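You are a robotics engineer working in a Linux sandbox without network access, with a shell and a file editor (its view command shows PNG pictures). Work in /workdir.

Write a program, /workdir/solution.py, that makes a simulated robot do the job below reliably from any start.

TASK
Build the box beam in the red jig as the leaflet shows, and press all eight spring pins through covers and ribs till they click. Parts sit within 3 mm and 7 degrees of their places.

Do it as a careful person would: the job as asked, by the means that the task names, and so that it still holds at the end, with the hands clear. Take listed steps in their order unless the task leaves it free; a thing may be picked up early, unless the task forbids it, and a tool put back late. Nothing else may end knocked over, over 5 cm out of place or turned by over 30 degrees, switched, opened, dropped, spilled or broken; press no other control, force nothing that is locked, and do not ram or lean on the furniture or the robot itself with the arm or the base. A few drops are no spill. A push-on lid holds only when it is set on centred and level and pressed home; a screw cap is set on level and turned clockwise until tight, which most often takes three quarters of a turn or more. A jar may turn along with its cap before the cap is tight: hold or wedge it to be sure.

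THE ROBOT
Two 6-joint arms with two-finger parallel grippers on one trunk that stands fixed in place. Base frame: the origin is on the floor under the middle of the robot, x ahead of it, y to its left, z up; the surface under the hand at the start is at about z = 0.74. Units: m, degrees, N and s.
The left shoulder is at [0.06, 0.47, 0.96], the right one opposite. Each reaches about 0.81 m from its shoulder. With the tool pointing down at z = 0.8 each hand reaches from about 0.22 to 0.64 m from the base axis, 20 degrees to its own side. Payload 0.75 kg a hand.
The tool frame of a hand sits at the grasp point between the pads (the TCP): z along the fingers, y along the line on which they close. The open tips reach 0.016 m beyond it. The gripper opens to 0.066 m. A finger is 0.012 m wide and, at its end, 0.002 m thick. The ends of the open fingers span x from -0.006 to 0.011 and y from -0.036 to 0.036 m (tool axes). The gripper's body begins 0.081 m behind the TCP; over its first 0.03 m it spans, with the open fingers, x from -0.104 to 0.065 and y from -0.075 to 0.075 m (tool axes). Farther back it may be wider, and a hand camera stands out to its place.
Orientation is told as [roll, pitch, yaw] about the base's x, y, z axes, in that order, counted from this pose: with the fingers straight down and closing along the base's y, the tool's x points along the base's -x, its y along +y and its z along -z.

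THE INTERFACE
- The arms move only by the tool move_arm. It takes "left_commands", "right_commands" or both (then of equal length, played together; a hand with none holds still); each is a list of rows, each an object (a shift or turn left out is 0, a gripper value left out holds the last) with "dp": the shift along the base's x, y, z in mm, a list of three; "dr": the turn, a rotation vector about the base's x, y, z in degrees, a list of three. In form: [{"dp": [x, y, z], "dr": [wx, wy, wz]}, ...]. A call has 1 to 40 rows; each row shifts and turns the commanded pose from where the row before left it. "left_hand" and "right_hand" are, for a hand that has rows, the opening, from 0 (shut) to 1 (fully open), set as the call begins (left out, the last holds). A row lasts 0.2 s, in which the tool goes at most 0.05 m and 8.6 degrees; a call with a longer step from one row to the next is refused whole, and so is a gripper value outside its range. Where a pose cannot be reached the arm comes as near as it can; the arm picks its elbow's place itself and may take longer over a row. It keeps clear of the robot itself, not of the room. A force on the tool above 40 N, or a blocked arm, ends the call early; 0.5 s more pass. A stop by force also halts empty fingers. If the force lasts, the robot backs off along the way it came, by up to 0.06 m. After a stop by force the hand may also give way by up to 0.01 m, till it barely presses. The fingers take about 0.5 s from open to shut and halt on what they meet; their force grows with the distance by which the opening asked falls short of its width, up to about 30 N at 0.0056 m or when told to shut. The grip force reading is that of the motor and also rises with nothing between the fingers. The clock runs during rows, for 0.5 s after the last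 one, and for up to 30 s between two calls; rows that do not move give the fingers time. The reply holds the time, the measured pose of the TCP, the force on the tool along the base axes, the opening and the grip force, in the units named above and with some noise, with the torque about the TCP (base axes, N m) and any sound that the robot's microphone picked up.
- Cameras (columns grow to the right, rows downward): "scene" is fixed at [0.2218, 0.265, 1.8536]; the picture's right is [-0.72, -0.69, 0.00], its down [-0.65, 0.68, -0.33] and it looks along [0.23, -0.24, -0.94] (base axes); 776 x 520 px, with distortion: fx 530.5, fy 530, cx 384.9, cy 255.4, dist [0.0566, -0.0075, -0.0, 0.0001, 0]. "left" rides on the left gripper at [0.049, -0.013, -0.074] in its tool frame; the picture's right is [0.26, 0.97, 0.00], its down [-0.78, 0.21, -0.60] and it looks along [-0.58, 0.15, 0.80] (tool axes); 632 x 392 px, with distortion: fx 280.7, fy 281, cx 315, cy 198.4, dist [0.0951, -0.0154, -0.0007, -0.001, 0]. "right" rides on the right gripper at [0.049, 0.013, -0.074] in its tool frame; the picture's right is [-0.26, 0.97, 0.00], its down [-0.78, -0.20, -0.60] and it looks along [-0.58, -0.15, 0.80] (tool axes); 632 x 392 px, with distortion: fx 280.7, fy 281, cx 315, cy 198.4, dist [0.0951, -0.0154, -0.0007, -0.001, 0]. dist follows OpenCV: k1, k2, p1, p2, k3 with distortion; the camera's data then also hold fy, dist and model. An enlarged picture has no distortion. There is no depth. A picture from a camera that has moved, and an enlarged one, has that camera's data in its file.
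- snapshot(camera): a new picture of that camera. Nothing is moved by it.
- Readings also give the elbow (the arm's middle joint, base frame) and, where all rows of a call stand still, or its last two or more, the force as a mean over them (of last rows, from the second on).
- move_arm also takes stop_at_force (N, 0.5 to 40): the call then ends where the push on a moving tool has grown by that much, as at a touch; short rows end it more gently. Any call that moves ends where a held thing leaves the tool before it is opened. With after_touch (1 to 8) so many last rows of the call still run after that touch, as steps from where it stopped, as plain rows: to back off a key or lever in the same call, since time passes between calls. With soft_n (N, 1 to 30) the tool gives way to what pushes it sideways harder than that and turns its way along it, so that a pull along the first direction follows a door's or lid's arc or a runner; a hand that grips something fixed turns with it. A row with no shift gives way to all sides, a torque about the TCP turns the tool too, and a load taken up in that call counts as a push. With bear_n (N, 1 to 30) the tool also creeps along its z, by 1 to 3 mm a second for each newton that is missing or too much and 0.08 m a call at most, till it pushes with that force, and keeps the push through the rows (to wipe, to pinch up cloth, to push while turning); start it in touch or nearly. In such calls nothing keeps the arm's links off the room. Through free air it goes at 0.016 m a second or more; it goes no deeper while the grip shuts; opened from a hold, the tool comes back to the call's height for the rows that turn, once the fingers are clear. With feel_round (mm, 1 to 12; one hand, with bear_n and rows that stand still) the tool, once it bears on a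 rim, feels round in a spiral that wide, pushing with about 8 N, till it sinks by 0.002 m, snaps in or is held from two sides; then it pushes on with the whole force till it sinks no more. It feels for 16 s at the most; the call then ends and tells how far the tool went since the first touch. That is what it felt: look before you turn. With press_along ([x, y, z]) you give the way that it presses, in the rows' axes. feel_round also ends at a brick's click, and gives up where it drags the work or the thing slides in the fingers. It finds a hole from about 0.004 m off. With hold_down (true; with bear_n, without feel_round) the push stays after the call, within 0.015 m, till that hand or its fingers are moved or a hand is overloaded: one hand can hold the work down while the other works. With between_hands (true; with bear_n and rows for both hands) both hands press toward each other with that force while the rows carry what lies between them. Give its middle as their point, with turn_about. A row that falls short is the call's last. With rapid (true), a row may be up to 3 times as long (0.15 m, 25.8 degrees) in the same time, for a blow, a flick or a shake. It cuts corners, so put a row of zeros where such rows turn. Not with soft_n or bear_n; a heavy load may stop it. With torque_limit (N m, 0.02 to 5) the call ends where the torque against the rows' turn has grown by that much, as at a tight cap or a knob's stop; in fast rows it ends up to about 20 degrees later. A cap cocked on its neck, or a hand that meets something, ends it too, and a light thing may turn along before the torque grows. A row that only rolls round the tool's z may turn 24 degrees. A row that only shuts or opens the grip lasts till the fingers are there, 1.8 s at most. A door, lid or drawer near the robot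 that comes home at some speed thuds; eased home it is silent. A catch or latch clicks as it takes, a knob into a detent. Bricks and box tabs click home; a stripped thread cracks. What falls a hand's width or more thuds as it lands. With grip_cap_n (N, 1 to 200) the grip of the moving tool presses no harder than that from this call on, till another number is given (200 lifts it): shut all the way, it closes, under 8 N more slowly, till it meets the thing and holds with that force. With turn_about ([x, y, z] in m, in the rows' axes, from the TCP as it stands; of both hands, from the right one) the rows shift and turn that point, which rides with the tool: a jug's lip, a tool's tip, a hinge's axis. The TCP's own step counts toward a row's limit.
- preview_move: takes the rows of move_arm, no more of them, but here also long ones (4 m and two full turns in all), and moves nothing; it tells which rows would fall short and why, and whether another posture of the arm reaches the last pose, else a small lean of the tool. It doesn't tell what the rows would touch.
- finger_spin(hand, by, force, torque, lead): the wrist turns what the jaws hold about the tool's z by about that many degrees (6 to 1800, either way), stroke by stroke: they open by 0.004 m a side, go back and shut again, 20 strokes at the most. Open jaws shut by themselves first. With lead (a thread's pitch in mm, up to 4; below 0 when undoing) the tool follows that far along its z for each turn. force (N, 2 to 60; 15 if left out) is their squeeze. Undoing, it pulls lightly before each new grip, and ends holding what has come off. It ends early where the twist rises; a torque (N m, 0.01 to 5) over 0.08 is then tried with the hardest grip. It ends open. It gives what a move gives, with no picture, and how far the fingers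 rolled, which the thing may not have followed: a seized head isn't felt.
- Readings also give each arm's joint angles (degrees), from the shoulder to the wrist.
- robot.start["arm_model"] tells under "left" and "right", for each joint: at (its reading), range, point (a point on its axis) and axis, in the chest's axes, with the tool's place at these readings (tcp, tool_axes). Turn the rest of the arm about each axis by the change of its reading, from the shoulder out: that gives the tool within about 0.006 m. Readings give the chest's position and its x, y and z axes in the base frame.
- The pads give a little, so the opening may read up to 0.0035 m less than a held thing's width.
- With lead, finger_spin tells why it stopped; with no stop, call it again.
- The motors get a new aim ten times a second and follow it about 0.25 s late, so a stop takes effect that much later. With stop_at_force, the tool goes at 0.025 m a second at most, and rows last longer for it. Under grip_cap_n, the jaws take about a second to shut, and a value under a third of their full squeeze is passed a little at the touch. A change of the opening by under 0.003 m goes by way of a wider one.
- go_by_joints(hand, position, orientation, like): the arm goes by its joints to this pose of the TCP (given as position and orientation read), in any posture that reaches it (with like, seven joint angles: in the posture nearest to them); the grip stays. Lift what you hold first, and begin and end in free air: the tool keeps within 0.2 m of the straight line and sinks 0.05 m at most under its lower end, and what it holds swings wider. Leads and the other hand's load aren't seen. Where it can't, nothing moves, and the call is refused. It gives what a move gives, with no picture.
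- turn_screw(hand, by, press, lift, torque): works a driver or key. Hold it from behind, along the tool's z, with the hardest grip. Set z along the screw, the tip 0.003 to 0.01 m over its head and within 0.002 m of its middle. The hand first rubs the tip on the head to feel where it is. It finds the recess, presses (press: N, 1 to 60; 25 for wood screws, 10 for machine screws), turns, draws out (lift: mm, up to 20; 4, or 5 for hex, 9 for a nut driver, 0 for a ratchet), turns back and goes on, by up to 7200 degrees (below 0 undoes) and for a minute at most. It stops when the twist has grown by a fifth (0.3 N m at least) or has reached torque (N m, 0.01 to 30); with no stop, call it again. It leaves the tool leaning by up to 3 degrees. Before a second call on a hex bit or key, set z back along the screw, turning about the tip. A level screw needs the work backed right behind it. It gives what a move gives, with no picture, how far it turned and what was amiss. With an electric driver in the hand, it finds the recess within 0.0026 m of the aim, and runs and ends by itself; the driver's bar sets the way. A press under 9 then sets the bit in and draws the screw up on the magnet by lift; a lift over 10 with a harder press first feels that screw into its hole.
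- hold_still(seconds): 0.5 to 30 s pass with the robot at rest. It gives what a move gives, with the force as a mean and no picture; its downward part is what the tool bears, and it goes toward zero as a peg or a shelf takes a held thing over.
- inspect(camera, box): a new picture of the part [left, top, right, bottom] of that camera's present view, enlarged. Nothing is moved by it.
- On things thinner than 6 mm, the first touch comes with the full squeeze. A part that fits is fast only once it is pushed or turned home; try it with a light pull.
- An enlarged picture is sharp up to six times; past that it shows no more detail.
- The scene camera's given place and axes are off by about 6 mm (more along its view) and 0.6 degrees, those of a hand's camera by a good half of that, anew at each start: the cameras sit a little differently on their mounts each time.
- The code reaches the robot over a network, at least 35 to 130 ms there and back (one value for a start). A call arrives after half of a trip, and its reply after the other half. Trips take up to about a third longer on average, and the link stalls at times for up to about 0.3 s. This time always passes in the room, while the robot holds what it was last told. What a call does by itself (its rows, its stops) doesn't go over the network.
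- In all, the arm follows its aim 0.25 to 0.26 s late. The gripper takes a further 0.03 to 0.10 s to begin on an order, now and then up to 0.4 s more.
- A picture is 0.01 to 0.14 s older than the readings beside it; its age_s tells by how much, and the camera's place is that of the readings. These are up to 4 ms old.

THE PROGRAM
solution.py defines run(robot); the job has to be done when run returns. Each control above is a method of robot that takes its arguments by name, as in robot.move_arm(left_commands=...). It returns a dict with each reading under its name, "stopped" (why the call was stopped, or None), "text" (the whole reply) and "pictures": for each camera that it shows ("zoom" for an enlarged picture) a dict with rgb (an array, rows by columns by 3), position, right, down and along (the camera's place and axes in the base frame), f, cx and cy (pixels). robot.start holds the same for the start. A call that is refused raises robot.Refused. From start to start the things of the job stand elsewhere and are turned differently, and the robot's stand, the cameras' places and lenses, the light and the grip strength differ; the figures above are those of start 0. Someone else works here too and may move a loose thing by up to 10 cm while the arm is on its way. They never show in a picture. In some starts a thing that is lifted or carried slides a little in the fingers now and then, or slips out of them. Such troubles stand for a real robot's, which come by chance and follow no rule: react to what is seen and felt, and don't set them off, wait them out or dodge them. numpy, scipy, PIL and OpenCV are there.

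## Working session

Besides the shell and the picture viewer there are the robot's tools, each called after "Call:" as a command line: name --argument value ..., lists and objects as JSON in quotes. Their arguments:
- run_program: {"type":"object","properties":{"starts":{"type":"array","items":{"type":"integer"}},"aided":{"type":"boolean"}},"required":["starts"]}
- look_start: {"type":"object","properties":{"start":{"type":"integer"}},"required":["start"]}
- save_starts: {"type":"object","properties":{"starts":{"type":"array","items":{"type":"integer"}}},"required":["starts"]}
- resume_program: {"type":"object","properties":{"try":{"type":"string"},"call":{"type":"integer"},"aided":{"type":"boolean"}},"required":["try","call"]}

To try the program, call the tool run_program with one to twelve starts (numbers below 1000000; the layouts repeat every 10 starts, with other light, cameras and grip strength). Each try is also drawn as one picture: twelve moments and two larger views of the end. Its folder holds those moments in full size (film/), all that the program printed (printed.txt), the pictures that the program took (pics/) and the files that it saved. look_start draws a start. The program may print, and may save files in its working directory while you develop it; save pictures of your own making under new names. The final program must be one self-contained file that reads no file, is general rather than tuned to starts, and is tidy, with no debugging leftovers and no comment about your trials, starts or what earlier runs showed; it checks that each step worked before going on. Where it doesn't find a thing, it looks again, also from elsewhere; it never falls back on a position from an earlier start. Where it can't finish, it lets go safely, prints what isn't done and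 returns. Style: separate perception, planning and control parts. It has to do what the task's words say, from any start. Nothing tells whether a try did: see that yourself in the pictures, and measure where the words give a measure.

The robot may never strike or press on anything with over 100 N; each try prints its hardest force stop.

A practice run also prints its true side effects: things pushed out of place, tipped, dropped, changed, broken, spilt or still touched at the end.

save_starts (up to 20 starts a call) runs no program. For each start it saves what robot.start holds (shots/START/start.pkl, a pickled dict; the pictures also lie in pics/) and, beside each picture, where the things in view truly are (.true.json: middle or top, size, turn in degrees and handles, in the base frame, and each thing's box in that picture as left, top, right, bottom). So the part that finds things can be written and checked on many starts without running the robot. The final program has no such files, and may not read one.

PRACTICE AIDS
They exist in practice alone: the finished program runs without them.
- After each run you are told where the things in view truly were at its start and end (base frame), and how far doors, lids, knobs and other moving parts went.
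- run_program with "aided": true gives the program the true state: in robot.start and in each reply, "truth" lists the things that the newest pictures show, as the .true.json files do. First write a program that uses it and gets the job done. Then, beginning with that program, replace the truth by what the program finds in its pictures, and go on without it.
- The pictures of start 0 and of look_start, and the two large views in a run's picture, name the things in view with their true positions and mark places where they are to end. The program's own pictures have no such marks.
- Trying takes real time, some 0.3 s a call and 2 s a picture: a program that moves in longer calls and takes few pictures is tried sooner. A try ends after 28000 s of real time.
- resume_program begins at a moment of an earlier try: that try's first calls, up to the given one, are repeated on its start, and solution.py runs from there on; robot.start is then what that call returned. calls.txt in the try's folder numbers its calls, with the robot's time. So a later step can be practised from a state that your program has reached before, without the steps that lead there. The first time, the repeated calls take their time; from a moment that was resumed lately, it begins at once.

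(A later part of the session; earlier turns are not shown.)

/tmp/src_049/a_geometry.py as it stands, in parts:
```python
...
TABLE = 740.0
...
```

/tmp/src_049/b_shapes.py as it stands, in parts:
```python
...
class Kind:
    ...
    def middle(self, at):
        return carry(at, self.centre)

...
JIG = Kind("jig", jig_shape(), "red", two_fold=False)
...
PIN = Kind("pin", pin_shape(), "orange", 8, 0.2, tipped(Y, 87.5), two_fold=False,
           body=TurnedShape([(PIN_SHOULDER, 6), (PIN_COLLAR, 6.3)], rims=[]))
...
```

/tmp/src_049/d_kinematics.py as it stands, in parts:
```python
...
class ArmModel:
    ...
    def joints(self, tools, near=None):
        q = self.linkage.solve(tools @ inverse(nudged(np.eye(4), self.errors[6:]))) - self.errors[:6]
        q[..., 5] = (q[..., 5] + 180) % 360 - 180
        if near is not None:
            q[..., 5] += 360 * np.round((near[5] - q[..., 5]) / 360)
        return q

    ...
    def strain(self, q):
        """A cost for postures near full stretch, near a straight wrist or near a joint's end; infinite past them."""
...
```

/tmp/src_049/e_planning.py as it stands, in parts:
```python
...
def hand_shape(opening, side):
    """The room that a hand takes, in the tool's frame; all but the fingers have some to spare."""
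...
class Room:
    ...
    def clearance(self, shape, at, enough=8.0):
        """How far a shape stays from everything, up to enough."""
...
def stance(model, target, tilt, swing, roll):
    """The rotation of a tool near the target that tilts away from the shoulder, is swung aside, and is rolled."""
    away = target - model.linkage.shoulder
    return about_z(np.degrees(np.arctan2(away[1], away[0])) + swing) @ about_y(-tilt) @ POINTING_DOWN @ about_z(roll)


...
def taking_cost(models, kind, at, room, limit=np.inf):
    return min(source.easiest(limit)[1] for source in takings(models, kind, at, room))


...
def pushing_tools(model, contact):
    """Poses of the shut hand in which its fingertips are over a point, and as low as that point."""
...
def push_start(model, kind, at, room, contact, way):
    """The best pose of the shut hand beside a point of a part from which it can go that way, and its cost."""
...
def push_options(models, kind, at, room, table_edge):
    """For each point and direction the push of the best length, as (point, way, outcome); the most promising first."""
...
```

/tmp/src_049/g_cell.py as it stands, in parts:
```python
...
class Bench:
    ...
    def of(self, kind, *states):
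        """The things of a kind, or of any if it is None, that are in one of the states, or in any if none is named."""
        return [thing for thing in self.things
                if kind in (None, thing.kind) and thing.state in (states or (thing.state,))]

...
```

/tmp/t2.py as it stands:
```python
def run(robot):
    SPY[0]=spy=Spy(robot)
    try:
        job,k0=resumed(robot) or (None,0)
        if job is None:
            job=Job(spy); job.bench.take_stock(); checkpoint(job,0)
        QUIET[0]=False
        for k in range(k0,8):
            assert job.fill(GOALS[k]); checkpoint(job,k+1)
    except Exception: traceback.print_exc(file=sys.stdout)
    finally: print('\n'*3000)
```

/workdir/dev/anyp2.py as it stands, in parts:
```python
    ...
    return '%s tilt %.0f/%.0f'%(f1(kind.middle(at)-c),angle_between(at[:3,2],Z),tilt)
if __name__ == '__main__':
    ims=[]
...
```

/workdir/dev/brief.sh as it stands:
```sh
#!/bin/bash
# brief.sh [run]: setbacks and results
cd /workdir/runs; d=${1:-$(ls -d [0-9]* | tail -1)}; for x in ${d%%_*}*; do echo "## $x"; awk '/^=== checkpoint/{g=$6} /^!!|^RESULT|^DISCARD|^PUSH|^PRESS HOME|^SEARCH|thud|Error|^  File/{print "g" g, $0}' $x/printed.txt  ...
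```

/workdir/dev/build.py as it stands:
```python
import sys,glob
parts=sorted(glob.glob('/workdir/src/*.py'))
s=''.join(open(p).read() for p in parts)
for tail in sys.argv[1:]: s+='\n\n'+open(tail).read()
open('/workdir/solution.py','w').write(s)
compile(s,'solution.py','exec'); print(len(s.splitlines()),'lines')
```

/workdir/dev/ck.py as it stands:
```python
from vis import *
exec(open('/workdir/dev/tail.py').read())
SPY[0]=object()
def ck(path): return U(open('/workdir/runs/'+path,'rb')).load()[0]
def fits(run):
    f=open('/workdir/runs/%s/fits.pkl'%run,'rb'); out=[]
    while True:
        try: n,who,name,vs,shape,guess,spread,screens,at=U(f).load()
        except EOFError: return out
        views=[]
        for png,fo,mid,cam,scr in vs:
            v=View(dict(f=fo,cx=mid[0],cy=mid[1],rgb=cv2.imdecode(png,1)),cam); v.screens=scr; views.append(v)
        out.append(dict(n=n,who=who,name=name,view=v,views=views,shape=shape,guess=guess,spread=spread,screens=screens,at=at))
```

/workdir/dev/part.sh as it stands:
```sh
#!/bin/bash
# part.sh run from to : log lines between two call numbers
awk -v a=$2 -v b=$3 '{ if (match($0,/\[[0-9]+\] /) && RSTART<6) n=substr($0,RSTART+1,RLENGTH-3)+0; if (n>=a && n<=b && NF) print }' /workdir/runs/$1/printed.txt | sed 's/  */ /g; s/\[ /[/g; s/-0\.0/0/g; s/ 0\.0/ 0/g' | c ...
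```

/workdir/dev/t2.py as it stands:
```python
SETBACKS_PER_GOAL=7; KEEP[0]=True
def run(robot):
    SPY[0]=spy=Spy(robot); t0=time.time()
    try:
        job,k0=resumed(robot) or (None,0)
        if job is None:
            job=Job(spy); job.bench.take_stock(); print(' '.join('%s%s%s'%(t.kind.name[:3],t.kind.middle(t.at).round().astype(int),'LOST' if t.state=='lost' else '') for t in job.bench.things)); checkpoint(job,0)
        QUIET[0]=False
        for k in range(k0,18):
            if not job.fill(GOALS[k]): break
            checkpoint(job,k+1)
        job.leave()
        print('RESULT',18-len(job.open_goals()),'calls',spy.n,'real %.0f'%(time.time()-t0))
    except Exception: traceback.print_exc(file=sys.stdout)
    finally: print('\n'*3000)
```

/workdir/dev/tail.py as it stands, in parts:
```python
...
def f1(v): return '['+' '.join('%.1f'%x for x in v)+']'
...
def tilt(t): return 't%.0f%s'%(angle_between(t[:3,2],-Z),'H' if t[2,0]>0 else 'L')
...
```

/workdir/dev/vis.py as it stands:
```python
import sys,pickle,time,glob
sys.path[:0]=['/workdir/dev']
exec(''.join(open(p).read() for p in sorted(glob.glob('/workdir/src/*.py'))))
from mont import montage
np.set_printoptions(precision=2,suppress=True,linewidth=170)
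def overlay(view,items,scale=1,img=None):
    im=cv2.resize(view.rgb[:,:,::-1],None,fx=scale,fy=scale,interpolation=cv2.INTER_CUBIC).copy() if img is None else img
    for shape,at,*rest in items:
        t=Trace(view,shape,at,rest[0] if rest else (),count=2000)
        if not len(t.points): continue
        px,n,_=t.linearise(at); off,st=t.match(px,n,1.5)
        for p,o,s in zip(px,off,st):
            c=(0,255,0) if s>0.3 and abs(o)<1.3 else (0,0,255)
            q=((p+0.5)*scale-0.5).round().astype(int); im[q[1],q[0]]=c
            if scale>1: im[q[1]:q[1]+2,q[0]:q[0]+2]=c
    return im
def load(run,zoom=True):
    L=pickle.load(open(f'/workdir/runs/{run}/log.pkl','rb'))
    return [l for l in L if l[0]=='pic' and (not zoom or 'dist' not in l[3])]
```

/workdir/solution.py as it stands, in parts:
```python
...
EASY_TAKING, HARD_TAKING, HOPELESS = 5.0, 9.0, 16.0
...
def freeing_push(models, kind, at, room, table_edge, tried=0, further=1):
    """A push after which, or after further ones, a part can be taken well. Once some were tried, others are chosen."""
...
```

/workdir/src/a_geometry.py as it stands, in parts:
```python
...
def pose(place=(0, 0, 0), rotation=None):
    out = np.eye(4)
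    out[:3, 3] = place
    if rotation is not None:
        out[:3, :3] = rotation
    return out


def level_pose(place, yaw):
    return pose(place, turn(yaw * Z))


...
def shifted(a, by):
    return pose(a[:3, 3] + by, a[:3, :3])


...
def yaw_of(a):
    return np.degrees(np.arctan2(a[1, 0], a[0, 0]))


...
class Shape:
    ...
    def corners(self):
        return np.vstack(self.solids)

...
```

```bash
cd /workdir && cat src/f_arm.py && ls runs/049_start92 | grep ck_ && cat dev/lean.py
```

```text
# ======================================================================================
# CONTROL: the arms
# ======================================================================================


class Slack:
    """How far each joint trails its aim: a sag by gravity, and a play by friction. Learnt on the way."""

    def __init__(self):
        sag_per_load = [0, -0.217, -0.25, -0.4, -0.45, 0]
        play = [0.16, 0.35, 0.25, 0.12, 0.22, 0.12]
        play_per_load = [0, 0.095, 0.06, 0, 0, 0]
        self.terms = np.column_stack([sag_per_load, play, play_per_load, np.zeros(6), np.zeros(6)])
        self.doubts = np.array([np.diag([b, 0.15, d, 0.2, 0.05]) ** 2
                                for b, d in zip([0, .04, .08, .3, .3, 0], [0, .03, .05, .1, .1, 0])])

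    @staticmethod
    def _features(load, sense):
        return np.column_stack([load, sense, sense * np.abs(load), np.ones(6), sense])

    def lag(self, load, sense):
        return (self.terms * self._features(load, sense)).sum(1)

    def forget(self, distance):
        """Far from where they were learnt, the local terms count for less."""
        self.doubts[:, 3, 3] += min(distance / 200, 1) * 0.15 ** 2 + 0.01 ** 2
        self.doubts[:, 4, 4] += min(distance / 200, 1) * 0.05 ** 2 + 0.01 ** 2

    def learn(self, load, sense, lag, slid, noise):
        """A joint that slid shows its lag; one that stuck shows only that the lag is no smaller."""
        features = self._features(load, sense)
        surprise = lag - self.lag(load, sense)
        for joint in np.flatnonzero(slid | (surprise * sense > 0)):
            lever = self.doubts[joint] @ features[joint]
            gain = lever / (lever @ features[joint] + noise ** 2)
            self.terms[joint] += gain * surprise[joint]
            self.doubts[joint] -= np.outer(gain, lever)


class Setback(Exception):
    """A step did not work out; the message says what was seen or felt."""


class Arm:
    """Moves one arm to true poses, making up for its errors, its sag and its play."""

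    def __init__(self, robot, side):
        self.robot, self.side = robot, side
        self.model, self.slack = ArmModel(robot.start, side), Slack()
        self.linkage = self.model.linkage
        self.take(robot.start)
        self.command, self.aim, self.astray = self.read, self.q, True
        self.opening, self.load, self.parked, self.sounds = FULL_OPENING, None, False, []

    @property
    def tool(self):
        return self.model.tool(self.q)

    @property
    def width(self):
        return 1000 * float(self.reading("grip_width"))

    def holds_something(self):
        return self.width > EMPTY_WIDTH

    def reading(self, name):
        return np.array(self.reply[f"{self.side}_{name}"], float)

    @property
    def payload(self):
        return self.load.kind.weight if self.load else 0.0

    def loads(self, q):
        return self.linkage.loads(q, self.payload)

    def call(self, control, **arguments):
        """Calls one of the robot's controls, and notes what was heard."""
        try:
            reply = getattr(self.robot, control)(**arguments)
        except self.robot.Refused as refusal:
            self.command, self.aim, self.astray = self.read, self.q, True
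            raise Setback(f"{control} was refused: {refusal}") from refusal
        self.sounds += re.findall(r"\w+", " ".join(re.findall(r"heard:(.*)", reply["text"])))
        return reply

    def take(self, reply):
        self.reply, self.read = reply, read_pose(reply, self.side)
        self.q = self.linkage.blend(self.reading("joint angles")[USED_JOINTS], self.read)

    def look(self, box=None):
        """A picture of the hand's camera, placed by the arm's model, in which the fingers count as a screen."""
        if box is None:
            picture = self.call("snapshot", camera=self.side)["pictures"][self.side]
        else:
            picture = self.call("inspect", camera=self.side, box=box)["pictures"]["zoom"]
        self.read = told_camera(picture) @ self.model.told_fingers
        self.q = self.linkage.blend(self.q, self.read)
        view = View(picture, self.model.camera(self.q))
        view.screens = [(fingers_shape(self.width), self.tool)]
        return view

    def anchor(self):
        """Gives the robot an absolute command near the present pose, so that the commanded pose is known."""
        wanted = self.linkage.tool(self.q + self.slack.lag(self.loads(self.q), np.zeros(6)))
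        place = wanted[:3, 3].round()
        angles = Rotation.from_matrix(wanted[:3, :3] @ POINTING_DOWN).as_euler("xyz", degrees=True).round()
        self.take(self.call("go_by_joints", hand=self.side, position=(place / 1000).tolist(),
                            orientation=angles.tolist(), like=np.insert(self.q, 2, 0).round(1).tolist()))
        self.command = pose(place, Rotation.from_euler("xyz", angles, degrees=True).as_matrix() @ POINTING_DOWN)
        self.aim, self.astray = self.linkage.solve(self.command), False

    def send(self, commands, opening=None, **options):
        """Sends the commanded pose through these poses. The robot rounds each row's shift to tenths."""
        rows = []
        for command in commands:
            whole = gap(self.command, command)
            parts = int(max(np.linalg.norm(whole[:3]) / 48, np.linalg.norm(whole[3:]) / 8.3)) + 1
            for _ in range(parts):
                rows.append(np.r_[(whole[:3] / parts).round(1), (whole[3:] / parts).round(2)])
                self.command = nudged(self.command, rows[-1])
        if opening is not None and opening != self.opening:
            self.opening, options[f"{self.side}_hand"] = opening, min(opening / FULL_OPENING, 1.0)
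        self.aim, self.parked, before = self.linkage.solve(self.command), False, self.read
        for first in range(0, len(rows), 40):
            listed = [{"dp": row[:3].tolist(), "dr": row[3:].tolist()} for row in rows[first:first + 40]]
            self.take(self.call("move_arm", **{f"{self.side}_commands": listed}, **options))
            trouble = self.reply["stopped"] or ("out of reach" if "out of reach" in self.reply["text"] else None)
            if trouble:
                self.command, self.aim, self.astray = self.read, self.q, True
                raise Setback(f"the {self.side} arm's move ended early: {trouble}")
        self.slack.forget(np.linalg.norm(gap(before, self.read) * [1, 1, 1, 3, 3, 3]))

    def grip(self, opening, force=200):
        self.send([self.command], opening, grip_cap_n=force)

    def hold(self, thing, in_hand, grasp):
        self.load, thing.state, thing.in_hand, thing.grasp, thing.sighted = thing, "held", in_hand, grasp, False

    def carried(self, opening=None):
        """The hand and its load, each a (shape, pose in the tool's frame)."""
        hand = [(hand_shape(max(self.width, opening or 0) // 4 * 4 + 4, self.side), np.eye(4))]
        return hand + [(self.load.kind.shape, self.load.in_hand)] if self.load else hand

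    def travel(self, goal, room, opening=None):
        """Goes over the things to a tool pose."""
        if self.astray:
            self.anchor()
        self.sweep(plan_path(self.model, self.q, goal, self.carried(opening), room), opening=opening)

    def glide(self, *tools, **options):
        """Goes through tool poses along straight lines."""
        if np.linalg.norm(gap(tools[-1], self.model.tool(self.model.joints(tools[-1])))) > 3:
            raise Setback(f"the {self.side} arm doesn't reach there")
        legs = zip((self.tool,) + tools, tools)
        self.sweep([q for start, end in legs for q in straight(self.model, start, end, self.q)], **options)

    def miss(self, goal, point):
        """The way from a point of the tool to where it would be in the goal pose."""
        return carry(goal, point) - carry(self.tool, point)

    def height(self, goal, point):
        return -self.miss(goal, point)[2]

    def step_to(self, goal, point, height, free=True):
        """A fine step down, which takes a point of the tool to a height over its place in the goal pose.

        It draws the tool in only so far that the shoulder, whose play is wide, needn't turn back.
        """
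        shift = self.miss(goal, point) + height * Z
        shift[:2] *= 0.8 * (np.linalg.norm(shift[:2]) > 0.3)
        turn_per_shift = np.linalg.inv(self.linkage.jacobian(self.q))[1, :3]
        outward = unit(turn_per_shift * [1, 1, 0])
        forgone = np.clip(-(turn_per_shift @ shift) / (turn_per_shift @ outward), 0, max(-shift @ outward, 0))
        self.nudge(shift + forgone * outward, free)

    def lower(self, goal, point, heights, leeway, complaint):
        """Goes down by way of some heights over the goal pose, and complains if the tool stays behind twice."""
        for height in heights:
            for _ in range(2):
                self.step_to(goal, point, height, free=False)
                if self.height(goal, point) < height + leeway:
                    break
            else:
                raise Setback(f"{complaint}, {self.height(goal, point):.0f} mm short")

    def line_up(self, goal, point, height, within):
        """Comes down till a point of the tool is at a height over its place in the goal pose, and in line with it."""
        for _ in range(4):
            self.glide(shifted(goal, (height + 18) * Z), shifted(goal, (height + 9) * Z))
            self.step_to(goal, point, height + 4)
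            self.step_to(goal, point, height)
            if np.linalg.norm(self.miss(goal, point)[:2]) < within:
                break

    def press(self, force):
        """Pushes down with about this force (N), by aims that give each joint its share of it."""
        sinking = np.linalg.solve(self.linkage.jacobian(self.q), np.r_[-Z, 0, 0, 0])
        sense = np.clip(sinking / 0.04, -1, 1) * (force > 0)
        aim = self.q + self.slack.lag(self.linkage.loads(self.q, self.payload - force), sense)
        self.send([self.linkage.tool(step) for step in np.linspace(self.aim, aim, 4)[1:]])

    def park(self, room):
        """Swings the arm out to its side, clear of the work and of the scene camera's view."""
        if not self.parked:
            outward = 1 if self.side == "left" else -1
            place = self.linkage.shoulder + (70, 250 * outward, 60)
            self.travel(pose(place, about_z(75 * outward) @ POINTING_DOWN), room)
            self.parked = True

    def sweep(self, path, free=True, **options):
        """Takes the joints through the path's angles, to within a millimetre or two at the tool."""
        begin = passed = self.q
        aims, sense = [self.aim], np.zeros(6)
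        for q in self.model.spare_shoulder(self.q, path, self.payload):
            moving = np.abs(q - passed) > 0.03
            turned = moving & (np.sign(q - passed) != sense)
            sense, begin = np.where(turned, np.sign(q - passed), sense), np.where(turned, passed, begin)
            if turned.any():
                aims.append(np.where(moving, passed + self.slack.lag(self.loads(passed), sense), aims[-1]))
            aims.append(np.where(moving, q + self.slack.lag(self.loads(q), sense), aims[-1]))
            passed = np.where(moving, q, passed)
        self.send([self.linkage.tool(aim) for aim in paced(np.clip(aims, *self.linkage.limits.T))], **options)
        if free:
            self.slack.learn(self.loads(self.q), sense, self.aim - self.q, (self.q - begin) * sense > 0.2, 0.2)

    def nudge(self, shift, free=True, **options):
        """Shifts the tool finely. The command isn't turned, since small turns make the wrist jitter."""
        begin, start = self.q, self.linkage.tool(self.q)[:3, 3]
        shift = self.linkage.tool(self.model.joints(shifted(self.tool, shift)))[:3, 3] - start
        length = np.linalg.norm(shift)
        parts = [1 - rest / length for rest in (22, 12, 6, 2.2) if rest < length - 1.5] + [1]
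        q, aim, command, commands, sense = self.q, self.aim, self.command, [], np.zeros(6)
        for part in parts:
            load = self.loads(q)
            upper = np.maximum(self.slack.lag(load, np.ones(6)), aim - q)
            lower = np.minimum(self.slack.lag(load, -np.ones(6)), aim - q)
            moves, steers = self.linkage.jacobian(q)[:3], np.linalg.inv(self.linkage.jacobian(aim))[:, :3]
            wanted = start + part * shift - self.linkage.tool(q)[:3, 3]
            step = wanted.copy()
            for _ in range(40):
                lag = aim + steers @ step - q
                step += 0.6 * (wanted - moves @ (lag - np.clip(lag, lower, upper)))
                step = wanted + np.clip(step - wanted, [-5, -5, -22], [5, 5, 22])
            if part == 1 and np.linalg.norm(step) < 2:
                commands.append(shifted(command, step + 2.2 * Z))
            command = shifted(command, step)
            commands.append(command)
            aim = self.linkage.solve(command)
            slid = aim - q - np.clip(aim - q, lower, upper)
            turned = (np.abs(slid) > 0.01) & (np.sign(slid) != sense)
            sense, begin = np.where(turned, np.sign(slid), sense), np.where(turned, q, begin)
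            q = q + slid
        self.send(commands, **options)
        if free:
            sense = np.where(np.abs(self.q - begin) > 0.1, np.sign(self.q - begin), sense)
            self.slack.learn(self.loads(self.q), sense, self.aim - self.q, (self.q - begin) * sense > 0.1, 0.06)
ck_108.pkl
ck_134.pkl
ck_163.pkl
ck_211.pkl
ck_261.pkl
ck_293.pkl
ck_322.pkl
ck_370.pkl
ck_403.pkl
ck_433.pkl
ck_462.pkl
ck_47.pkl
ck_491.pkl
ck_517.pkl
ck_552.pkl
ck_682.pkl
ck_727.pkl
ck_791.pkl
from ck import *
def leans(run):
    f=open('/workdir/runs/%s/lean.pkl'%run,'rb'); out=[]
    while True:
        try: n,(png,fo,mid,cam,scr),things,idx,place,reach,truth=U(f).load()
        except EOFError: return out
        v=View(dict(f=fo,cx=mid[0],cy=mid[1],rgb=cv2.imdecode(png,1)),cam); v.screens=scr
        out.append(dict(n=n,view=v,things=things,thing=things[idx],place=place,reach=reach,truth=truth))
```

```bash
cd /workdir && cat > dev/t_92.py <<'EOF'
from lean import *
import ck as _ck, vis
vis.fit_shape=_ck._fit; vis.likeliest_fit=_ck._lik
job=ck('049_start92/ck_791.pkl'); b=job.bench
for t in b.things: print(t.kind.name,t.state,f1(t.kind.middle(t.at)),'%.0f'%yaw_of(t.at), f1(t.at[:3,2]*100),t.failures,t.pushes)
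th=[t for t in b.of(PIN) if t.state!='set'][0]
print(f1(JIG.shape.corners().min(0)),f1(JIG.shape.corners().max(0)))
for m in job.models: print(m.side,m.linkage.shoulder,m.linkage.crook)
EOF
cd dev && python3 t_92.py; cd .. ; cat src/d_kinematics.py | sed -n 1,191p; sed -n 1,60p src/b_shapes.py >/dev/null
```

```text
leaflet fixed [803.4 43.0 871.5] -0 [0.5 -1.1 100.0] 0 0
jig fixed [505.4 -34.2 751.3] 90 [0.0 0.0 100.0] 0 0
pin stand fixed [536.5 -312.8 748.3] 90 [-0.0 -0.2 100.0] 0 0
rack fixed [546.2 247.1 751.3] 90 [0.1 -0.1 100.0] 0 0
baffle set [504.9 93.7 785.0] 90 [0.0 0.0 100.0] 0 0
baffle set [505.0 -34.3 785.0] 90 [0.0 0.0 100.0] 0 0
baffle set [505.1 -162.3 785.0] -90 [0.0 0.0 100.0] 0 0
channel set [505.0 -34.2 772.6] 90 [0.1 0.4 100.0] 0 0
rib set [504.9 60.7 771.0] -90 [0.0 0.0 100.0] 0 0
rib set [505.0 -1.3 771.0] 90 [0.0 0.0 100.0] 0 0
rib set [505.0 -67.3 771.0] -90 [0.0 0.0 100.0] 0 0
rib set [505.1 -129.3 771.0] 90 [0.0 0.0 100.0] 0 0
cover set [505.0 -98.3 798.5] -90 [0.0 0.0 100.0] 0 0
cover set [504.9 29.7 798.5] -90 [0.0 0.0 100.0] 0 0
pin set [488.5 -0.3 802.8] 6 [0.0 0.0 100.0] 0 0
pin loose [607.7 -60.0 746.3] -138 [-73.7 -67.5 4.5] 1 0
pin set [521.4 59.7 802.8] 30 [0.0 0.0 100.0] 0 0
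pin set [488.6 -128.3 802.8] -6 [0.0 0.0 100.0] 0 0
pin set [521.5 -0.3 802.8] 6 [0.0 0.0 100.0] 0 0
pin set [488.4 59.7 802.8] 18 [0.0 0.0 100.0] 0 0
pin set [521.6 -128.3 802.8] -6 [0.0 0.0 100.0] 0 1
pin set [521.5 -68.3 802.8] -6 [0.0 0.0 100.0] 0 0
[-164.7 -54.8 0.3] [164.7 54.8 22.2]
left [ 60.2 470.2 959.9] 11.219795244265267
right [  60.2 -469.8  959.9] 11.226886542876834

# ======================================================================================
# PLANNING: the arms' kinematics
# ======================================================================================

USED_JOINTS = [0, 1, 3, 4, 5, 6]
SHOULDER_STRENGTH = 8.6  # N m: against more than this a shoulder may hold and sink, but not rise


def about_y(degrees):
    c, s = np.cos(np.radians(degrees)), np.sin(np.radians(degrees))
    return np.array([[c, 0, s], [0, 1, 0], [-s, 0, c]])


def about_z(degrees):
    c, s = np.cos(np.radians(degrees)), np.sin(np.radians(degrees))
    return np.array([[c, -s, 0], [s, c, 0], [0, 0, 1]])


def read_pose(reply, side):
    rotation = Rotation.from_euler("xyz", reply[f"{side}_orientation"], degrees=True).as_matrix()
    return pose(1000 * np.array(reply[f"{side}_position"]), rotation @ POINTING_DOWN)


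class Linkage:
    """An arm as its readings describe it: waist, shoulder, elbow and a wrist of three joints."""

    def __init__(self, model, chest):
        points = 1000 * (np.array(model["point"]) + chest)
        self.shoulder, self.sense = points[1], model["axis"][0][2]
        upper = points[3] - points[1]
        self.upper, self.fore = np.linalg.norm(upper), np.linalg.norm(points[5] - points[3])
        self.hand = np.linalg.norm(1000 * (np.array(model["tcp"]) + chest) - points[5])
        self.crook = np.degrees(np.arctan2(upper @ np.cross(model["axis"][1], Z), upper[2])) - model["at"][1]
        self.limits = np.array(model["range"])[USED_JOINTS] + np.outer([2, 0.4, 2, 2, 2, 2], [1, -1])
        self.limits[2, 0] = self.crook + 6

    def chain(self, q):
        """The tool's pose, and a point on each joint's axis with that axis."""
        waist = about_z(self.sense * q[0])
        elbow = self.shoulder + self.upper * waist @ about_y(q[1] + self.crook)[:, 2]
        forearm = waist @ about_y(q[1] + q[2]) @ about_z(self.sense * q[3])
        wrist = elbow + self.fore * forearm[:, 2]
        tool = forearm @ about_y(q[4]) @ about_z(self.sense * q[5])
        points = np.array([self.shoulder, self.shoulder, elbow, wrist, wrist, wrist])
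        axes = np.array([self.sense * Z, waist[:, 1], waist[:, 1],
                         self.sense * forearm[:, 2], forearm[:, 1], self.sense * tool[:, 2]])
        return pose(wrist + self.hand * tool[:, 2], tool), points, axes

    def tool(self, q):
        return self.chain(q)[0]

    def jacobian(self, q):
        """The tool's nudge for one degree of each joint."""
        tool, points, axes = self.chain(q)
        return np.vstack([np.cross(axes, tool[:3, 3] - points).T * (np.pi / 180), axes.T])

    def solve(self, tools):
        """Joint angles for tool poses, with the elbow up and the wrist bent down; out of reach, at full stretch."""
        reach = tools[..., :3, 3] - self.hand * tools[..., :3, 2] - self.shoulder
        cosine = ((reach ** 2).sum(-1) - self.upper ** 2 - self.fore ** 2) / (2 * self.upper * self.fore)
        bend, bearing = np.arccos(np.clip(cosine, -1, 1)), np.arctan2(reach[..., 1], reach[..., 0])
        lean = (np.arctan2(np.hypot(reach[..., 0], reach[..., 1]), reach[..., 2])
                - np.arctan2(self.fore * np.sin(bend), self.upper + self.fore * np.cos(bend)))
        cb, sb, cp, sp = (f(a)[..., None] for a in (bearing, lean + bend) for f in (np.cos, np.sin))
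        out = cb * tools[..., 0, :3] + sb * tools[..., 1, :3]
        across = cb * tools[..., 1, :3] - sb * tools[..., 0, :3]
        under, along = cp * out - sp * tools[..., 2, :3], sp * out + cp * tools[..., 2, :3]
        q = np.degrees(np.stack([self.sense * bearing, lean, bend,
                                 self.sense * np.arctan2(across[..., 2], under[..., 2]),
                                 np.arccos(np.clip(along[..., 2], -1, 1)),
                                 self.sense * np.arctan2(along[..., 1], -along[..., 0])], -1))
        return q + [0, -self.crook, self.crook, 0, 0, 0]

    def blend(self, q, tool):
        """Joint angles from their coarse readings and the finer reading of the tool's pose."""
        weights = 1 / np.array([0.1, 0.1, 0.1, 0.05, 0.05, 0.05])
        rows = np.vstack([self.jacobian(q) * weights[:, None], np.eye(6) / 0.1])
        return q + np.linalg.lstsq(rows, np.r_[gap(self.tool(q), tool) * weights, np.zeros(6)], rcond=None)[0]

    def loads(self, q, payload):
        """Roughly the torque about each joint (N m) of the arm's own weight and of a payload (N)."""
        tool, points, axes = self.chain(q)
        lumps = [(5.1, points[2], 1), (3.2, points[3], 2), (4.5, (points[3] + tool[:3, 3]) / 2, 5),
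                 (payload, carry(tool, 12 * Z), 5)]
        return sum(weight * (np.cross(at - points, -Z) * axes).sum(1) * (np.arange(6) <= last)
                   for weight, at, last in lumps) / 1000


class ArmModel:
    """An arm as it truly stands: its joints' zero points are off, and so is its camera's place beside the fingers."""

    ERRORS = [1.5, 1.0, 1.0, 3.0, 2.0, 3.0, 2.0, 2.0, 2.0, 0.4, 0.4, 0.4]

    def __init__(self, start, side):
        self.side = side
        self.linkage = Linkage(start["arm_model"][side], start["chest position"])
        self.told_fingers = inverse(told_camera(start["pictures"][side])) @ read_pose(start, side)
        self.fingers = self.told_fingers
        self.errors = np.zeros(12)

    def tool(self, q, errors=None):
        errors = self.errors if errors is None else errors
        return self.linkage.tool(q + errors[:6]) @ nudged(np.eye(4), errors[6:])

    def camera(self, q, errors=None):
        return self.tool(q, errors) @ inverse(self.fingers)

    def joints(self, tools, near=None):
        q = self.linkage.solve(tools @ inverse(nudged(np.eye(4), self.errors[6:]))) - self.errors[:6]
        q[..., 5] = (q[..., 5] + 180) % 360 - 180
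        if near is not None:
            q[..., 5] += 360 * np.round((near[5] - q[..., 5]) / 360)
        return q

    def outward(self, tool):
        return unit((tool[:3, 3] - self.linkage.hand * tool[:3, 2] - self.linkage.shoulder) * [1, 1, 0])

    def spare_shoulder(self, start, path, payload):
        """The path, bent outward wherever an overloaded shoulder would have to rise: there the elbow lifts."""
        spared = [start]
        for q in path:
            tool = self.tool(q)
            if self.linkage.loads(spared[-1], payload)[1] > SHOULDER_STRENGTH:
                while q[1] < spared[-1][1] - 0.1 and q[2] > self.linkage.crook + 15:
                    tool = shifted(tool, 0.5 * self.outward(tool))
                    q = self.joints(tool, q)
            spared.append(q)
        return spared[1:]

    def strain(self, q):
        """A cost for postures near full stretch, near a straight wrist or near a joint's end; infinite past them."""
        bend, wrist = q[..., 2] - self.linkage.crook, q[..., 4]
        cost = (np.maximum(50 - bend, 0) / 18) ** 2 + (np.maximum(42 - wrist, 0) / 16) ** 2
        cost += (np.maximum(np.abs(q[..., 5]) - 155, 0) / 8) ** 2 + (np.maximum(np.abs(q[..., 3]) - 70, 0) / 30) ** 2
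        room = np.minimum(q - self.linkage.limits[:, 0], self.linkage.limits[:, 1] - q)
        cost += np.maximum(4 - room[..., 1], 0) ** 2 / 6
        inside = (room > [2, 0.2, 2, 2, 2, 2]).all(-1)
        return np.where(inside & (bend > 17) & (wrist > 13) & (np.abs(q[..., 3]) < 120), cost, np.inf)


class Calibration:
    """Finds both arms' errors and the jig's pose from the hand cameras' sightings of the jig and of the fingers."""

    def __init__(self, models, jig):
        self.models, self.sightings, self.finger_fits = models, [], {model: [] for model in models}
        self.prior = np.r_[np.zeros(24), jig[:2, 3], yaw_of(jig)]
        self.prior_doubt = np.r_[ArmModel.ERRORS, ArmModel.ERRORS, 15, 15, 1.0]
        self.terms, self.spread = self.prior.copy(), np.diag(self.prior_doubt ** 2)

    def jig(self, terms=None):
        x, y, yaw = (self.terms if terms is None else terms)[24:]
        return level_pose((x, y, TABLE), yaw)

    def _misfit(self, model, q, seen):
        """How far a pose seen from the camera is off the jig's, and how that changes with the terms."""
        first = 12 * self.models.index(model)

        def misfit(terms):
            return gap(self.jig(terms), model.camera(q, terms[first:first + 12]) @ seen)

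        now = misfit(self.terms)
        return now, np.column_stack([(misfit(self.terms + step) - now) / 0.01 for step in 0.01 * np.eye(27)])

    def expected_doubt(self, model, q):
        change = self._misfit(model, q, inverse(model.camera(q)) @ self.jig())[1]
        return change @ self.spread @ change.T + doubt(1.0, 0.3)

    def see_fingers(self, model, fit):
        """Takes a fit of the fingers, made in the camera's own frame."""
        fits = self.finger_fits[model]
        fits.append(fit)
        weights = [np.linalg.inv(f.spread + doubt(0.1, 0.05)) for f in fits]
        pull = sum(weight @ gap(model.told_fingers, f.at) for weight, f in zip(weights, fits))
        model.fingers = nudged(model.told_fingers, np.linalg.solve(sum(weights), pull))

    def see_jig(self, model, q, seen, spread):
        """Takes the jig's pose in the camera's frame, and solves for all terms anew; odd sightings count for less."""
        self.sightings.append((model, q, seen, np.linalg.inv(spread + doubt(0.35, 0.12))))
        for round_ in range(5):
            normal = np.diag(self.prior_doubt ** -2.0)
            pull = normal @ (self.prior - self.terms)
            for *sighting, weight in self.sightings:
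                misfit, change = self._misfit(*sighting)
                weight = weight / (1 + (misfit @ weight @ misfit / 40) * (round_ > 1))
                normal += change.T @ weight @ change
                pull -= change.T @ weight @ misfit
            self.spread = np.linalg.inv(normal)
            self.terms = self.terms + self.spread @ pull
        for model, errors in zip(self.models, self.terms[:24].reshape(2, 12)):
            model.errors = errors
```

```bash
cd /workdir && dev/brief.sh 049 | sed -n 1,60p; ls runs/049_start92/*.png
```

```text
## 049_start101
g0) PUSH pin [526. -186. 746.] by right t0L way [38. 8. 0.]
g0) PUSH pin [527. -187. 746.] by right t0H way [38. 7. 0.]
g3) !! [159] the fingers shut to 54 mm on the rib
g18) RESULT 18 calls 771 real 1222
## 049_start107
g0) PUSH pin [785. -426. 746.] by right t49H way [-13. 23. 0.]
g0) PUSH pin [784. -430. 746.] by right t49L way [-20. 33. 0.]
g0) !! [73] the fingers shut to 3 mm on the pin
g0) !! [75] the pin is not seen in the fingers
g0) DISCARD pin
g0) !! [84] the right arm's move ended early: stopped in row 2 (right hand): the held thing left the tool
g6) !! [340] the baffle is not seen in the fingers
g6) !! [341] the left arm's move ended early: stopped in row 1 (left hand): the held thing left the tool
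g8) !! [454] the right arm's move ended early: stopped in row 7 (right hand): the held thing left the tool
g8) !! [487] the cover has slid in the fingers
g16) !! [830] the pin slides aside
g16) !! [840] the pin isn't home
g16) PRESS HOME [0.8 0.0 2.4 -1.2 0.5 -108.0]
g18) RESULT 18 calls 898 real 1406
## 049_start92
g0) PUSH pin [582. -356. 746.] by right t0L way [5. -59. 0.]
g0) PUSH pin [585. -353. 746.] by right t0H way [6. -59. 0.]
g14) !! [622] the pin is not seen in its place
g17) PUSH pin [608. -60. 746.] by right t37L way [-11. 12. 0.]
g17) PUSH pin [608. -57. 746.] by right t37L way [-11. 12. 0.]
g17) !! [812] no hand gets at the pin
g17) SEARCH ['pin']
g17) !! [823] no hand gets at the pin
g17) SEARCH ['pin']
g17) !! [837] no hand gets at the pin
g17) SEARCH ['pin']
g17) !! [851] no hand gets at the pin
g17) SEARCH ['pin']
g17) !! [865] no hand gets at the pin
g17) SEARCH ['pin']
g17) !! [879] no hand gets at the pin
g17) SEARCH ['pin']
g17) !! [893] no hand gets at the pin
g17) SEARCH ['pin']
g17) !! [907] no hand gets at the pin
g17) RESULT 17 calls 909 real 1465
## 049_start94
g1) !! [83] the left arm's move ended early: stopped in row 10 (left hand): the held thing left the tool
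g17) !! [782] the fingers shut to 16 mm on the pin
g17) !! [859] the pin is not seen in its place
g17) SEARCH ['pin']
g17) !! [927] no pin is to be seen
g17) SEARCH ['pin']
g17) !! [995] no pin is to be seen
g17) SEARCH ['pin']
g17) !! [1062] no pin is to be seen
g17) SEARCH ['pin']
g17) !! [1130] no pin is to be seen
g17) SEARCH ['pin']
g17) !! [1198] no pin is to be seen
g17) SEARCH ['pin']
g17) !! [1265] no pin is to be seen
g17) RESULT 17 calls 1267 real 2025
## 049_start95
runs/049_start92/film.png
```

```bash
cd /workdir && cat > dev/t_92.py <<'EOF'
from lean import *
import ck as _ck, vis
vis.fit_shape=_ck._fit; vis.likeliest_fit=_ck._lik
job=ck('049_start92/ck_791.pkl'); b=job.bench
th=[t for t in b.of(PIN) if t.state!='set'][0]
room=b.room(th)
def place(x,y,yaw):
    at=level_pose((0,0,TABLE),yaw)@PIN.rests[0]
    return shifted(at,np.r_[np.array([x,y])-PIN.middle(at)[:2],0])
print(PIN.rests[0], f1(place(599,-53,129)[:3,2]*100))
F=[f for f in fits('049_start92') if f['name']=='pin' and f['n']>790]
for f in F[:8]: print(f['n'],f['who'],f1(PIN.middle(f['at'])),f1(f['at'][:3,2]*100))
EOF
cd dev && python3 t_92.py; cd ..; dev/part.sh 049_start92 790 825 | grep -v 'glide\|seen_pl' | head -50
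```

```text
[[  0.04   0.     1.   -22.54]
 [  0.     1.     0.     0.  ]
 [ -1.     0.     0.04   5.45]
 [  0.     0.     0.     1.  ]] [-62.9 77.6 4.4]
 [790] grip 32 -> 31.7 force 0
=== checkpoint call 791 (goal 17) t=1670 cpu=103
PUSH pin [608. -60. 746.] by right t37L way [-11. 12. 0.]
 [794] resting_fit 0.44/0.40 n90 d [0.5 2.8 0 0 0 -0.2]
 [794] resting_fit 0.32/0.30 n88 d [1.7 4.1 0.2 -0.1 0.1 -0.3]
PUSH pin [608. -57. 746.] by right t37L way [-11. 12. 0.]
 [796] resting_fit 0.45/0.39 n94 d [0.0 0.4 -0.2 0 0 0.3]
 [796] resting_fit 0.31/0.28 n92 d [0.7 1.7 0.1 -0.1 0.1 -2.1]
 [798] step h4 [-0.4 0.5 3.2] rot 0.5
 [799] step h0 [0.8 1.1 0.4] rot 0.5
 [801] step h0 [-0.1 2.6 0.4] rot 0.3
SURVEY pin[599 -48 746]
!! [812] no hand gets at the pin
no hand gets at the pin
SEARCH ['pin']
 [823] look_at [599. -48. 770.] from [-40. -69. 214.]
SURVEY pin[599 -47 746]
!! [823] no hand gets at the pin
no hand gets at the pin
SEARCH ['pin']
```

```bash
cd /workdir && cat > dev/t_92.py <<'EOF'
from lean import *
import ck as _ck, vis
vis.fit_shape=_ck._fit; vis.likeliest_fit=_ck._lik
job=ck('049_start92/ck_791.pkl'); b=job.bench
th=[t for t in b.of(PIN) if t.state!='set'][0]
room=b.room(th)
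def place(x,y,yaw):
    at=level_pose((0,0,TABLE),yaw)@PIN.rests[0]
    return shifted(at,np.r_[np.array([x,y])-PIN.middle(at)[:2],0])
if __name__=='__main__':
  at=place(599,-47,-141)
  print('taking',taking_cost(job.models,PIN,at,room))
  for contact,way,outcome in push_options(job.models,PIN,at,room,b.table_edge):
    print(f1(contact),f1(way),f1(PIN.middle(outcome)),[('%.1f'%push_start(m,PIN,at,room,contact+1.5*Z,way)[0]) for m in job.models],'%.1f'%taking_cost(job.models,PIN,outcome,room))
  # what limits the shut hand near the pin
  for m in job.models:
    hand=hand_shape(0,m.side)
    for p in ((599,-47),(590,-37),(610,-60),(620,-30),(580,-62),(575,-40)):
        tools=pushing_tools(m,np.array([*p,741.5]))
        c=m.strain(m.joints(tools)); c2=m.strain(m.joints(pose(35*Z)@tools))
        ok=[(round(float(c[k]),1),round(float(c2[k]),1),round(room.clearance(hand,tools[k],6),1),tilt(tools[k])) for k in np.argsort(c) if c[k]<20]
        free=[o for o in ok if o[2]>0.5]
        print(m.side,p,len(ok),len(free),free[:3],'rank of first free',ok.index(free[0]) if free else None)
EOF
cd dev && time python3 t_92.py
```

```text
taking inf
[593.7 -43.6 740.0] [22.0 -27.2 0.0] [621.0 -74.2 746.4] ['inf', 'inf'] 5.2
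[581.5 -61.2 740.0] [5.8 10.5 0.0] [604.8 -36.5 746.4] ['inf', 'inf'] inf
[581.5 -61.2 740.0] [11.5 3.5 0.0] [610.5 -43.5 746.4] ['inf', 'inf'] inf
[581.5 -61.2 740.0] [9.3 7.6 0.0] [608.3 -39.4 746.4] ['inf', 'inf'] inf
[616.5 -32.8 740.0] [-5.8 -10.5 0.0] [593.2 -57.5 746.4] ['inf', 'inf'] inf
[616.5 -32.8 740.0] [-9.3 -7.6 0.0] [589.7 -54.6 746.4] ['inf', 'inf'] inf
[601.2 -52.9 740.0] [-7.6 9.3 0.0] [591.4 -37.7 746.4] ['inf', 'inf'] inf
[616.5 -32.8 740.0] [-11.5 -3.5 0.0] [587.5 -50.5 746.4] ['inf', 'inf'] inf
left (599, -47) 0 0 [] rank of first free None
left (590, -37) 36 0 [] rank of first free None
left (610, -60) 0 0 [] rank of first free None
left (620, -30) 0 0 [] rank of first free None
left (580, -62) 0 0 [] rank of first free None
left (575, -40) 56 0 [] rank of first free None
right (599, -47) 222 0 [] rank of first free None
right (590, -37) 226 0 [] rank of first free None
right (610, -60) 221 1 [(0.9, 0.7, 2.5, 't37L')] rank of first free 105
right (620, -30) 108 0 [] rank of first free None
right (580, -62) 373 0 [] rank of first free None
right (575, -40) 328 0 [] rank of first free None
real	0m21.176s
user	0m21.086s
sys	0m0.031s
```

```bash
cd /workdir && cat > dev/t_92b.py <<'EOF'
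from t_92 import *
def tools_at(model,contact,tilts,swings,rolls):
    keys=[(t,s,r) for t in tilts for s in swings if t or not s for r in rolls]
    rotations=np.array([stance(model,contact,*k) for k in keys])
    tips = hand_shape(0, model.side).solids[0][:4] @ rotations.transpose(0, 2, 1)
    return keys,np.array([pose(contact - [*tip.mean(0)[:2], tip[:, 2].min()], rotation) for tip, rotation in zip(tips, rotations)])
m=job.models[1]; hand=hand_shape(0,m.side)
for p in ((599,-47),(593,-43),(581,-61),(617,-33),(603,-55),(620,0),(600,0),(580,0)):
  for m in job.models:
    hand=hand_shape(0,m.side)
    keys,tools=tools_at(m,np.array([*p,741.5]),range(0,71,5),range(-90,91,15),range(-180,180,15))
    c=m.strain(m.joints(tools)); c2=m.strain(m.joints(pose(20*Z)@tools))
    low=(tools[:, 2, :3] @ hand.corners().T).min(1) + tools[:, 2, 3]
    ks=[k for k in np.argsort(c) if c[k]<20 and low[k]>=TABLE]
    ok=sorted([(-round(room.clearance(hand,tools[k],6),1),round(float(c[k]),1),round(float(c2[k]),1),keys[k]) for k in ks])
    print(m.side,p,len(ok),sum(o[0]<-0.5 for o in ok),ok[:4])
EOF
cd dev && time python3 t_92b.py; grep -n "def fingers_shape" -A22 ../src/b_shapes.py
```

```text
left (599, -47) 0 0 []
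right (599, -47) 418 0 [(2.6, 0.9, 0.8, (30, 15, -120)), (3.0, 1.8, 1.1, (35, 30, 60)), (3.0, 3.8, 2.2, (25, 0, -150)), (3.9, 4.4, 2.5, (25, 0, -135))]
left (593, -43) 6 0 [(18.4, 6.1, 3.5, (50, 0, -45)), (18.5, 6.0, 3.5, (50, 0, 15)), (18.5, 6.0, 3.5, (50, 0, 30)), (18.5, 6.1, 3.5, (50, 0, -30))]
right (593, -43) 446 0 [(1.1, 4.5, 2.6, (25, 15, -135)), (1.4, 2.6, 1.7, (25, 0, -150)), (1.6, 3.9, 2.0, (30, 30, -105)), (5.8, 1.2, 0.9, (35, 30, 60))]
left (581, -61) 0 0 []
right (581, -61) 800 0 [(0.6, 1.9, 1.0, (35, 45, 90)), (0.7, 1.9, 1.5, (25, 30, -15)), (2.9, 1.9, 1.6, (20, 15, -135)), (3.1, 1.6, 1.4, (25, 30, 60))]
left (617, -33) 0 0 []
right (617, -33) 207 0 [(5.4, 2.7, 0.8, (50, 30, 30)), (6.2, 1.8, 0.5, (55, 30, 15)), (6.6, 2.2, 1.2, (35, 0, 45)), (7.1, 2.0, 0.5, (55, 30, 30))]
left (603, -55) 0 0 []
right (603, -55) 442 0 [(-0.1, 3.3, 2.0, (25, 0, -135)), (0.7, 4.2, 2.2, (30, 30, -105)), (2.8, 0.4, 0.3, (40, 30, 75)), (2.9, 1.3, 0.9, (35, 30, 60))]
left (620, 0) 37 0 [(11.9, 4.3, 2.2, (50, -15, -15)), (12.7, 4.2, 2.2, (50, -15, 0)), (13.3, 4.4, 2.3, (45, 0, -45)), (13.9, 4.4, 2.3, (45, 0, -60))]
right (620, 0) 40 0 [(13.2, 3.6, 2.2, (55, 15, 30)), (14.3, 4.1, 2.0, (45, 0, 45)), (14.8, 4.3, 2.1, (45, 0, 15)), (16.3, 4.2, 2.1, (45, 0, 30))]
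left (600, 0) 136 0 [(9.7, 3.9, 1.7, (40, -15, -75)), (10.2, 3.9, 1.7, (40, -15, -60)), (10.8, 1.9, 1.5, (45, -15, -75)), (12.2, 1.8, 1.5, (45, -15, -45))]
right (600, 0) 129 0 [(11.4, 1.6, 1.2, (45, 15, 45)), (12.5, 4.0, 1.7, (40, 15, 30)), (12.9, 3.8, 1.6, (40, 15, 45)), (13.4, 3.5, 1.4, (40, 15, 75))]
left (580, 0) 287 0 [(10.1, 6.1, 4.6, (30, 0, 165)), (10.6, 2.0, 0.8, (45, -30, -90)), (11.8, 3.3, 2.9, (35, -15, 135)), (12.3, 2.0, 1.2, (35, -15, -60))]
right (580, 0) 284 0 [(8.1, 4.0, 1.9, (40, 30, -105)), (8.7, 5.6, 3.7, (30, 0, -165)), (10.9, 2.3, 1.9, (35, 15, -135)), (12.7, 1.3, 1.0, (40, 0, 15))]
103:def fingers_shape(width):
104-    """The fingers as their own camera sees them, in the tool's frame."""
105-    shape, half = Shape(), width / 2 - 0.1
106-    for side in (1, -1):
107-        tip = np.array([(7.5, half, 16), (7.5, half + 1.5, 16),
108-                        (-2.5, half + 1.5, 16), (-2.5, half, 16)]) * [1, side, 1]
109-        root = np.array([(18, half + 3.7, -34), (18.5, half + 20.6, -34),
110-                         (-19, half + 20.6, -34), (-19, half + 4.5, -34)]) * [1, side, 1]
111-        shape.line(tip, True)
112-        for a, b in zip(tip, root):
113-            shape.line([a, a + 0.8 * (b - a)])
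114-        shape.solids.append(np.vstack([tip, root]))
115-        shape.solids.append(np.vstack([root, [(x, side * (half + y), -64) for x in (-27, 27) for y in (5, 25)],
116-                                       [(27, side * (half + y), -45) for y in (5, 22)]]))
117-    return shape
118-
119-
120-def leaflet_shape():
121-    """The leaflet's stand, from the middle of its lower edge; it leans back along x."""
122-    shape = Shape()
123-    shape.line([(152, -211, 264), (0, -211, 0), (0, 211, 0), (152, 211, 264)])
124-    shape.solid([(0, 0), (152, 264), (190, 0)], 1, -211, 211)
125-    return shape
real	0m4.049s
user	0m5.851s
sys	0m0.039s
```

```bash
cd /workdir && cat > dev/t_dead.py <<'EOF'
from t_92 import *
rng=np.random.default_rng(1)
for k in range(90):
    x,y,yaw=rng.uniform(572,660),rng.uniform(-200,130),rng.uniform(0,360)
    at=place(x,y,yaw)
    if room.clearance(PIN.shape,at,1)<0: continue
    t0=time.time(); c=taking_cost(job.models,PIN,at,room,HOPELESS)
    p=freeing_push(job.models,PIN,at,room,b.table_edge) if c>5 else None
    print('%.0f %.0f %.0f take %.1f'%(x,y,yaw,c),p and 'push %.1f+%.1f %s %s'%(p.own,p.afterwards,p.side,f1(p.way)),'%.0fs'%(time.time()-t0),flush=True)
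EOF
python3 dev/build.py dev/tail.py dev/t2.py && cp solution.py /tmp/solution_050.py && rm -rf /tmp/src_050 && cp -r src /tmp/src_050 && cd dev && (OMP_NUM_THREADS=1 OPENBLAS_NUM_THREADS=1 nohup nice -n 19 python3 t_dead.py > /tmp/dead.txt 2>&1 &)
```

```text
3164 lines
```

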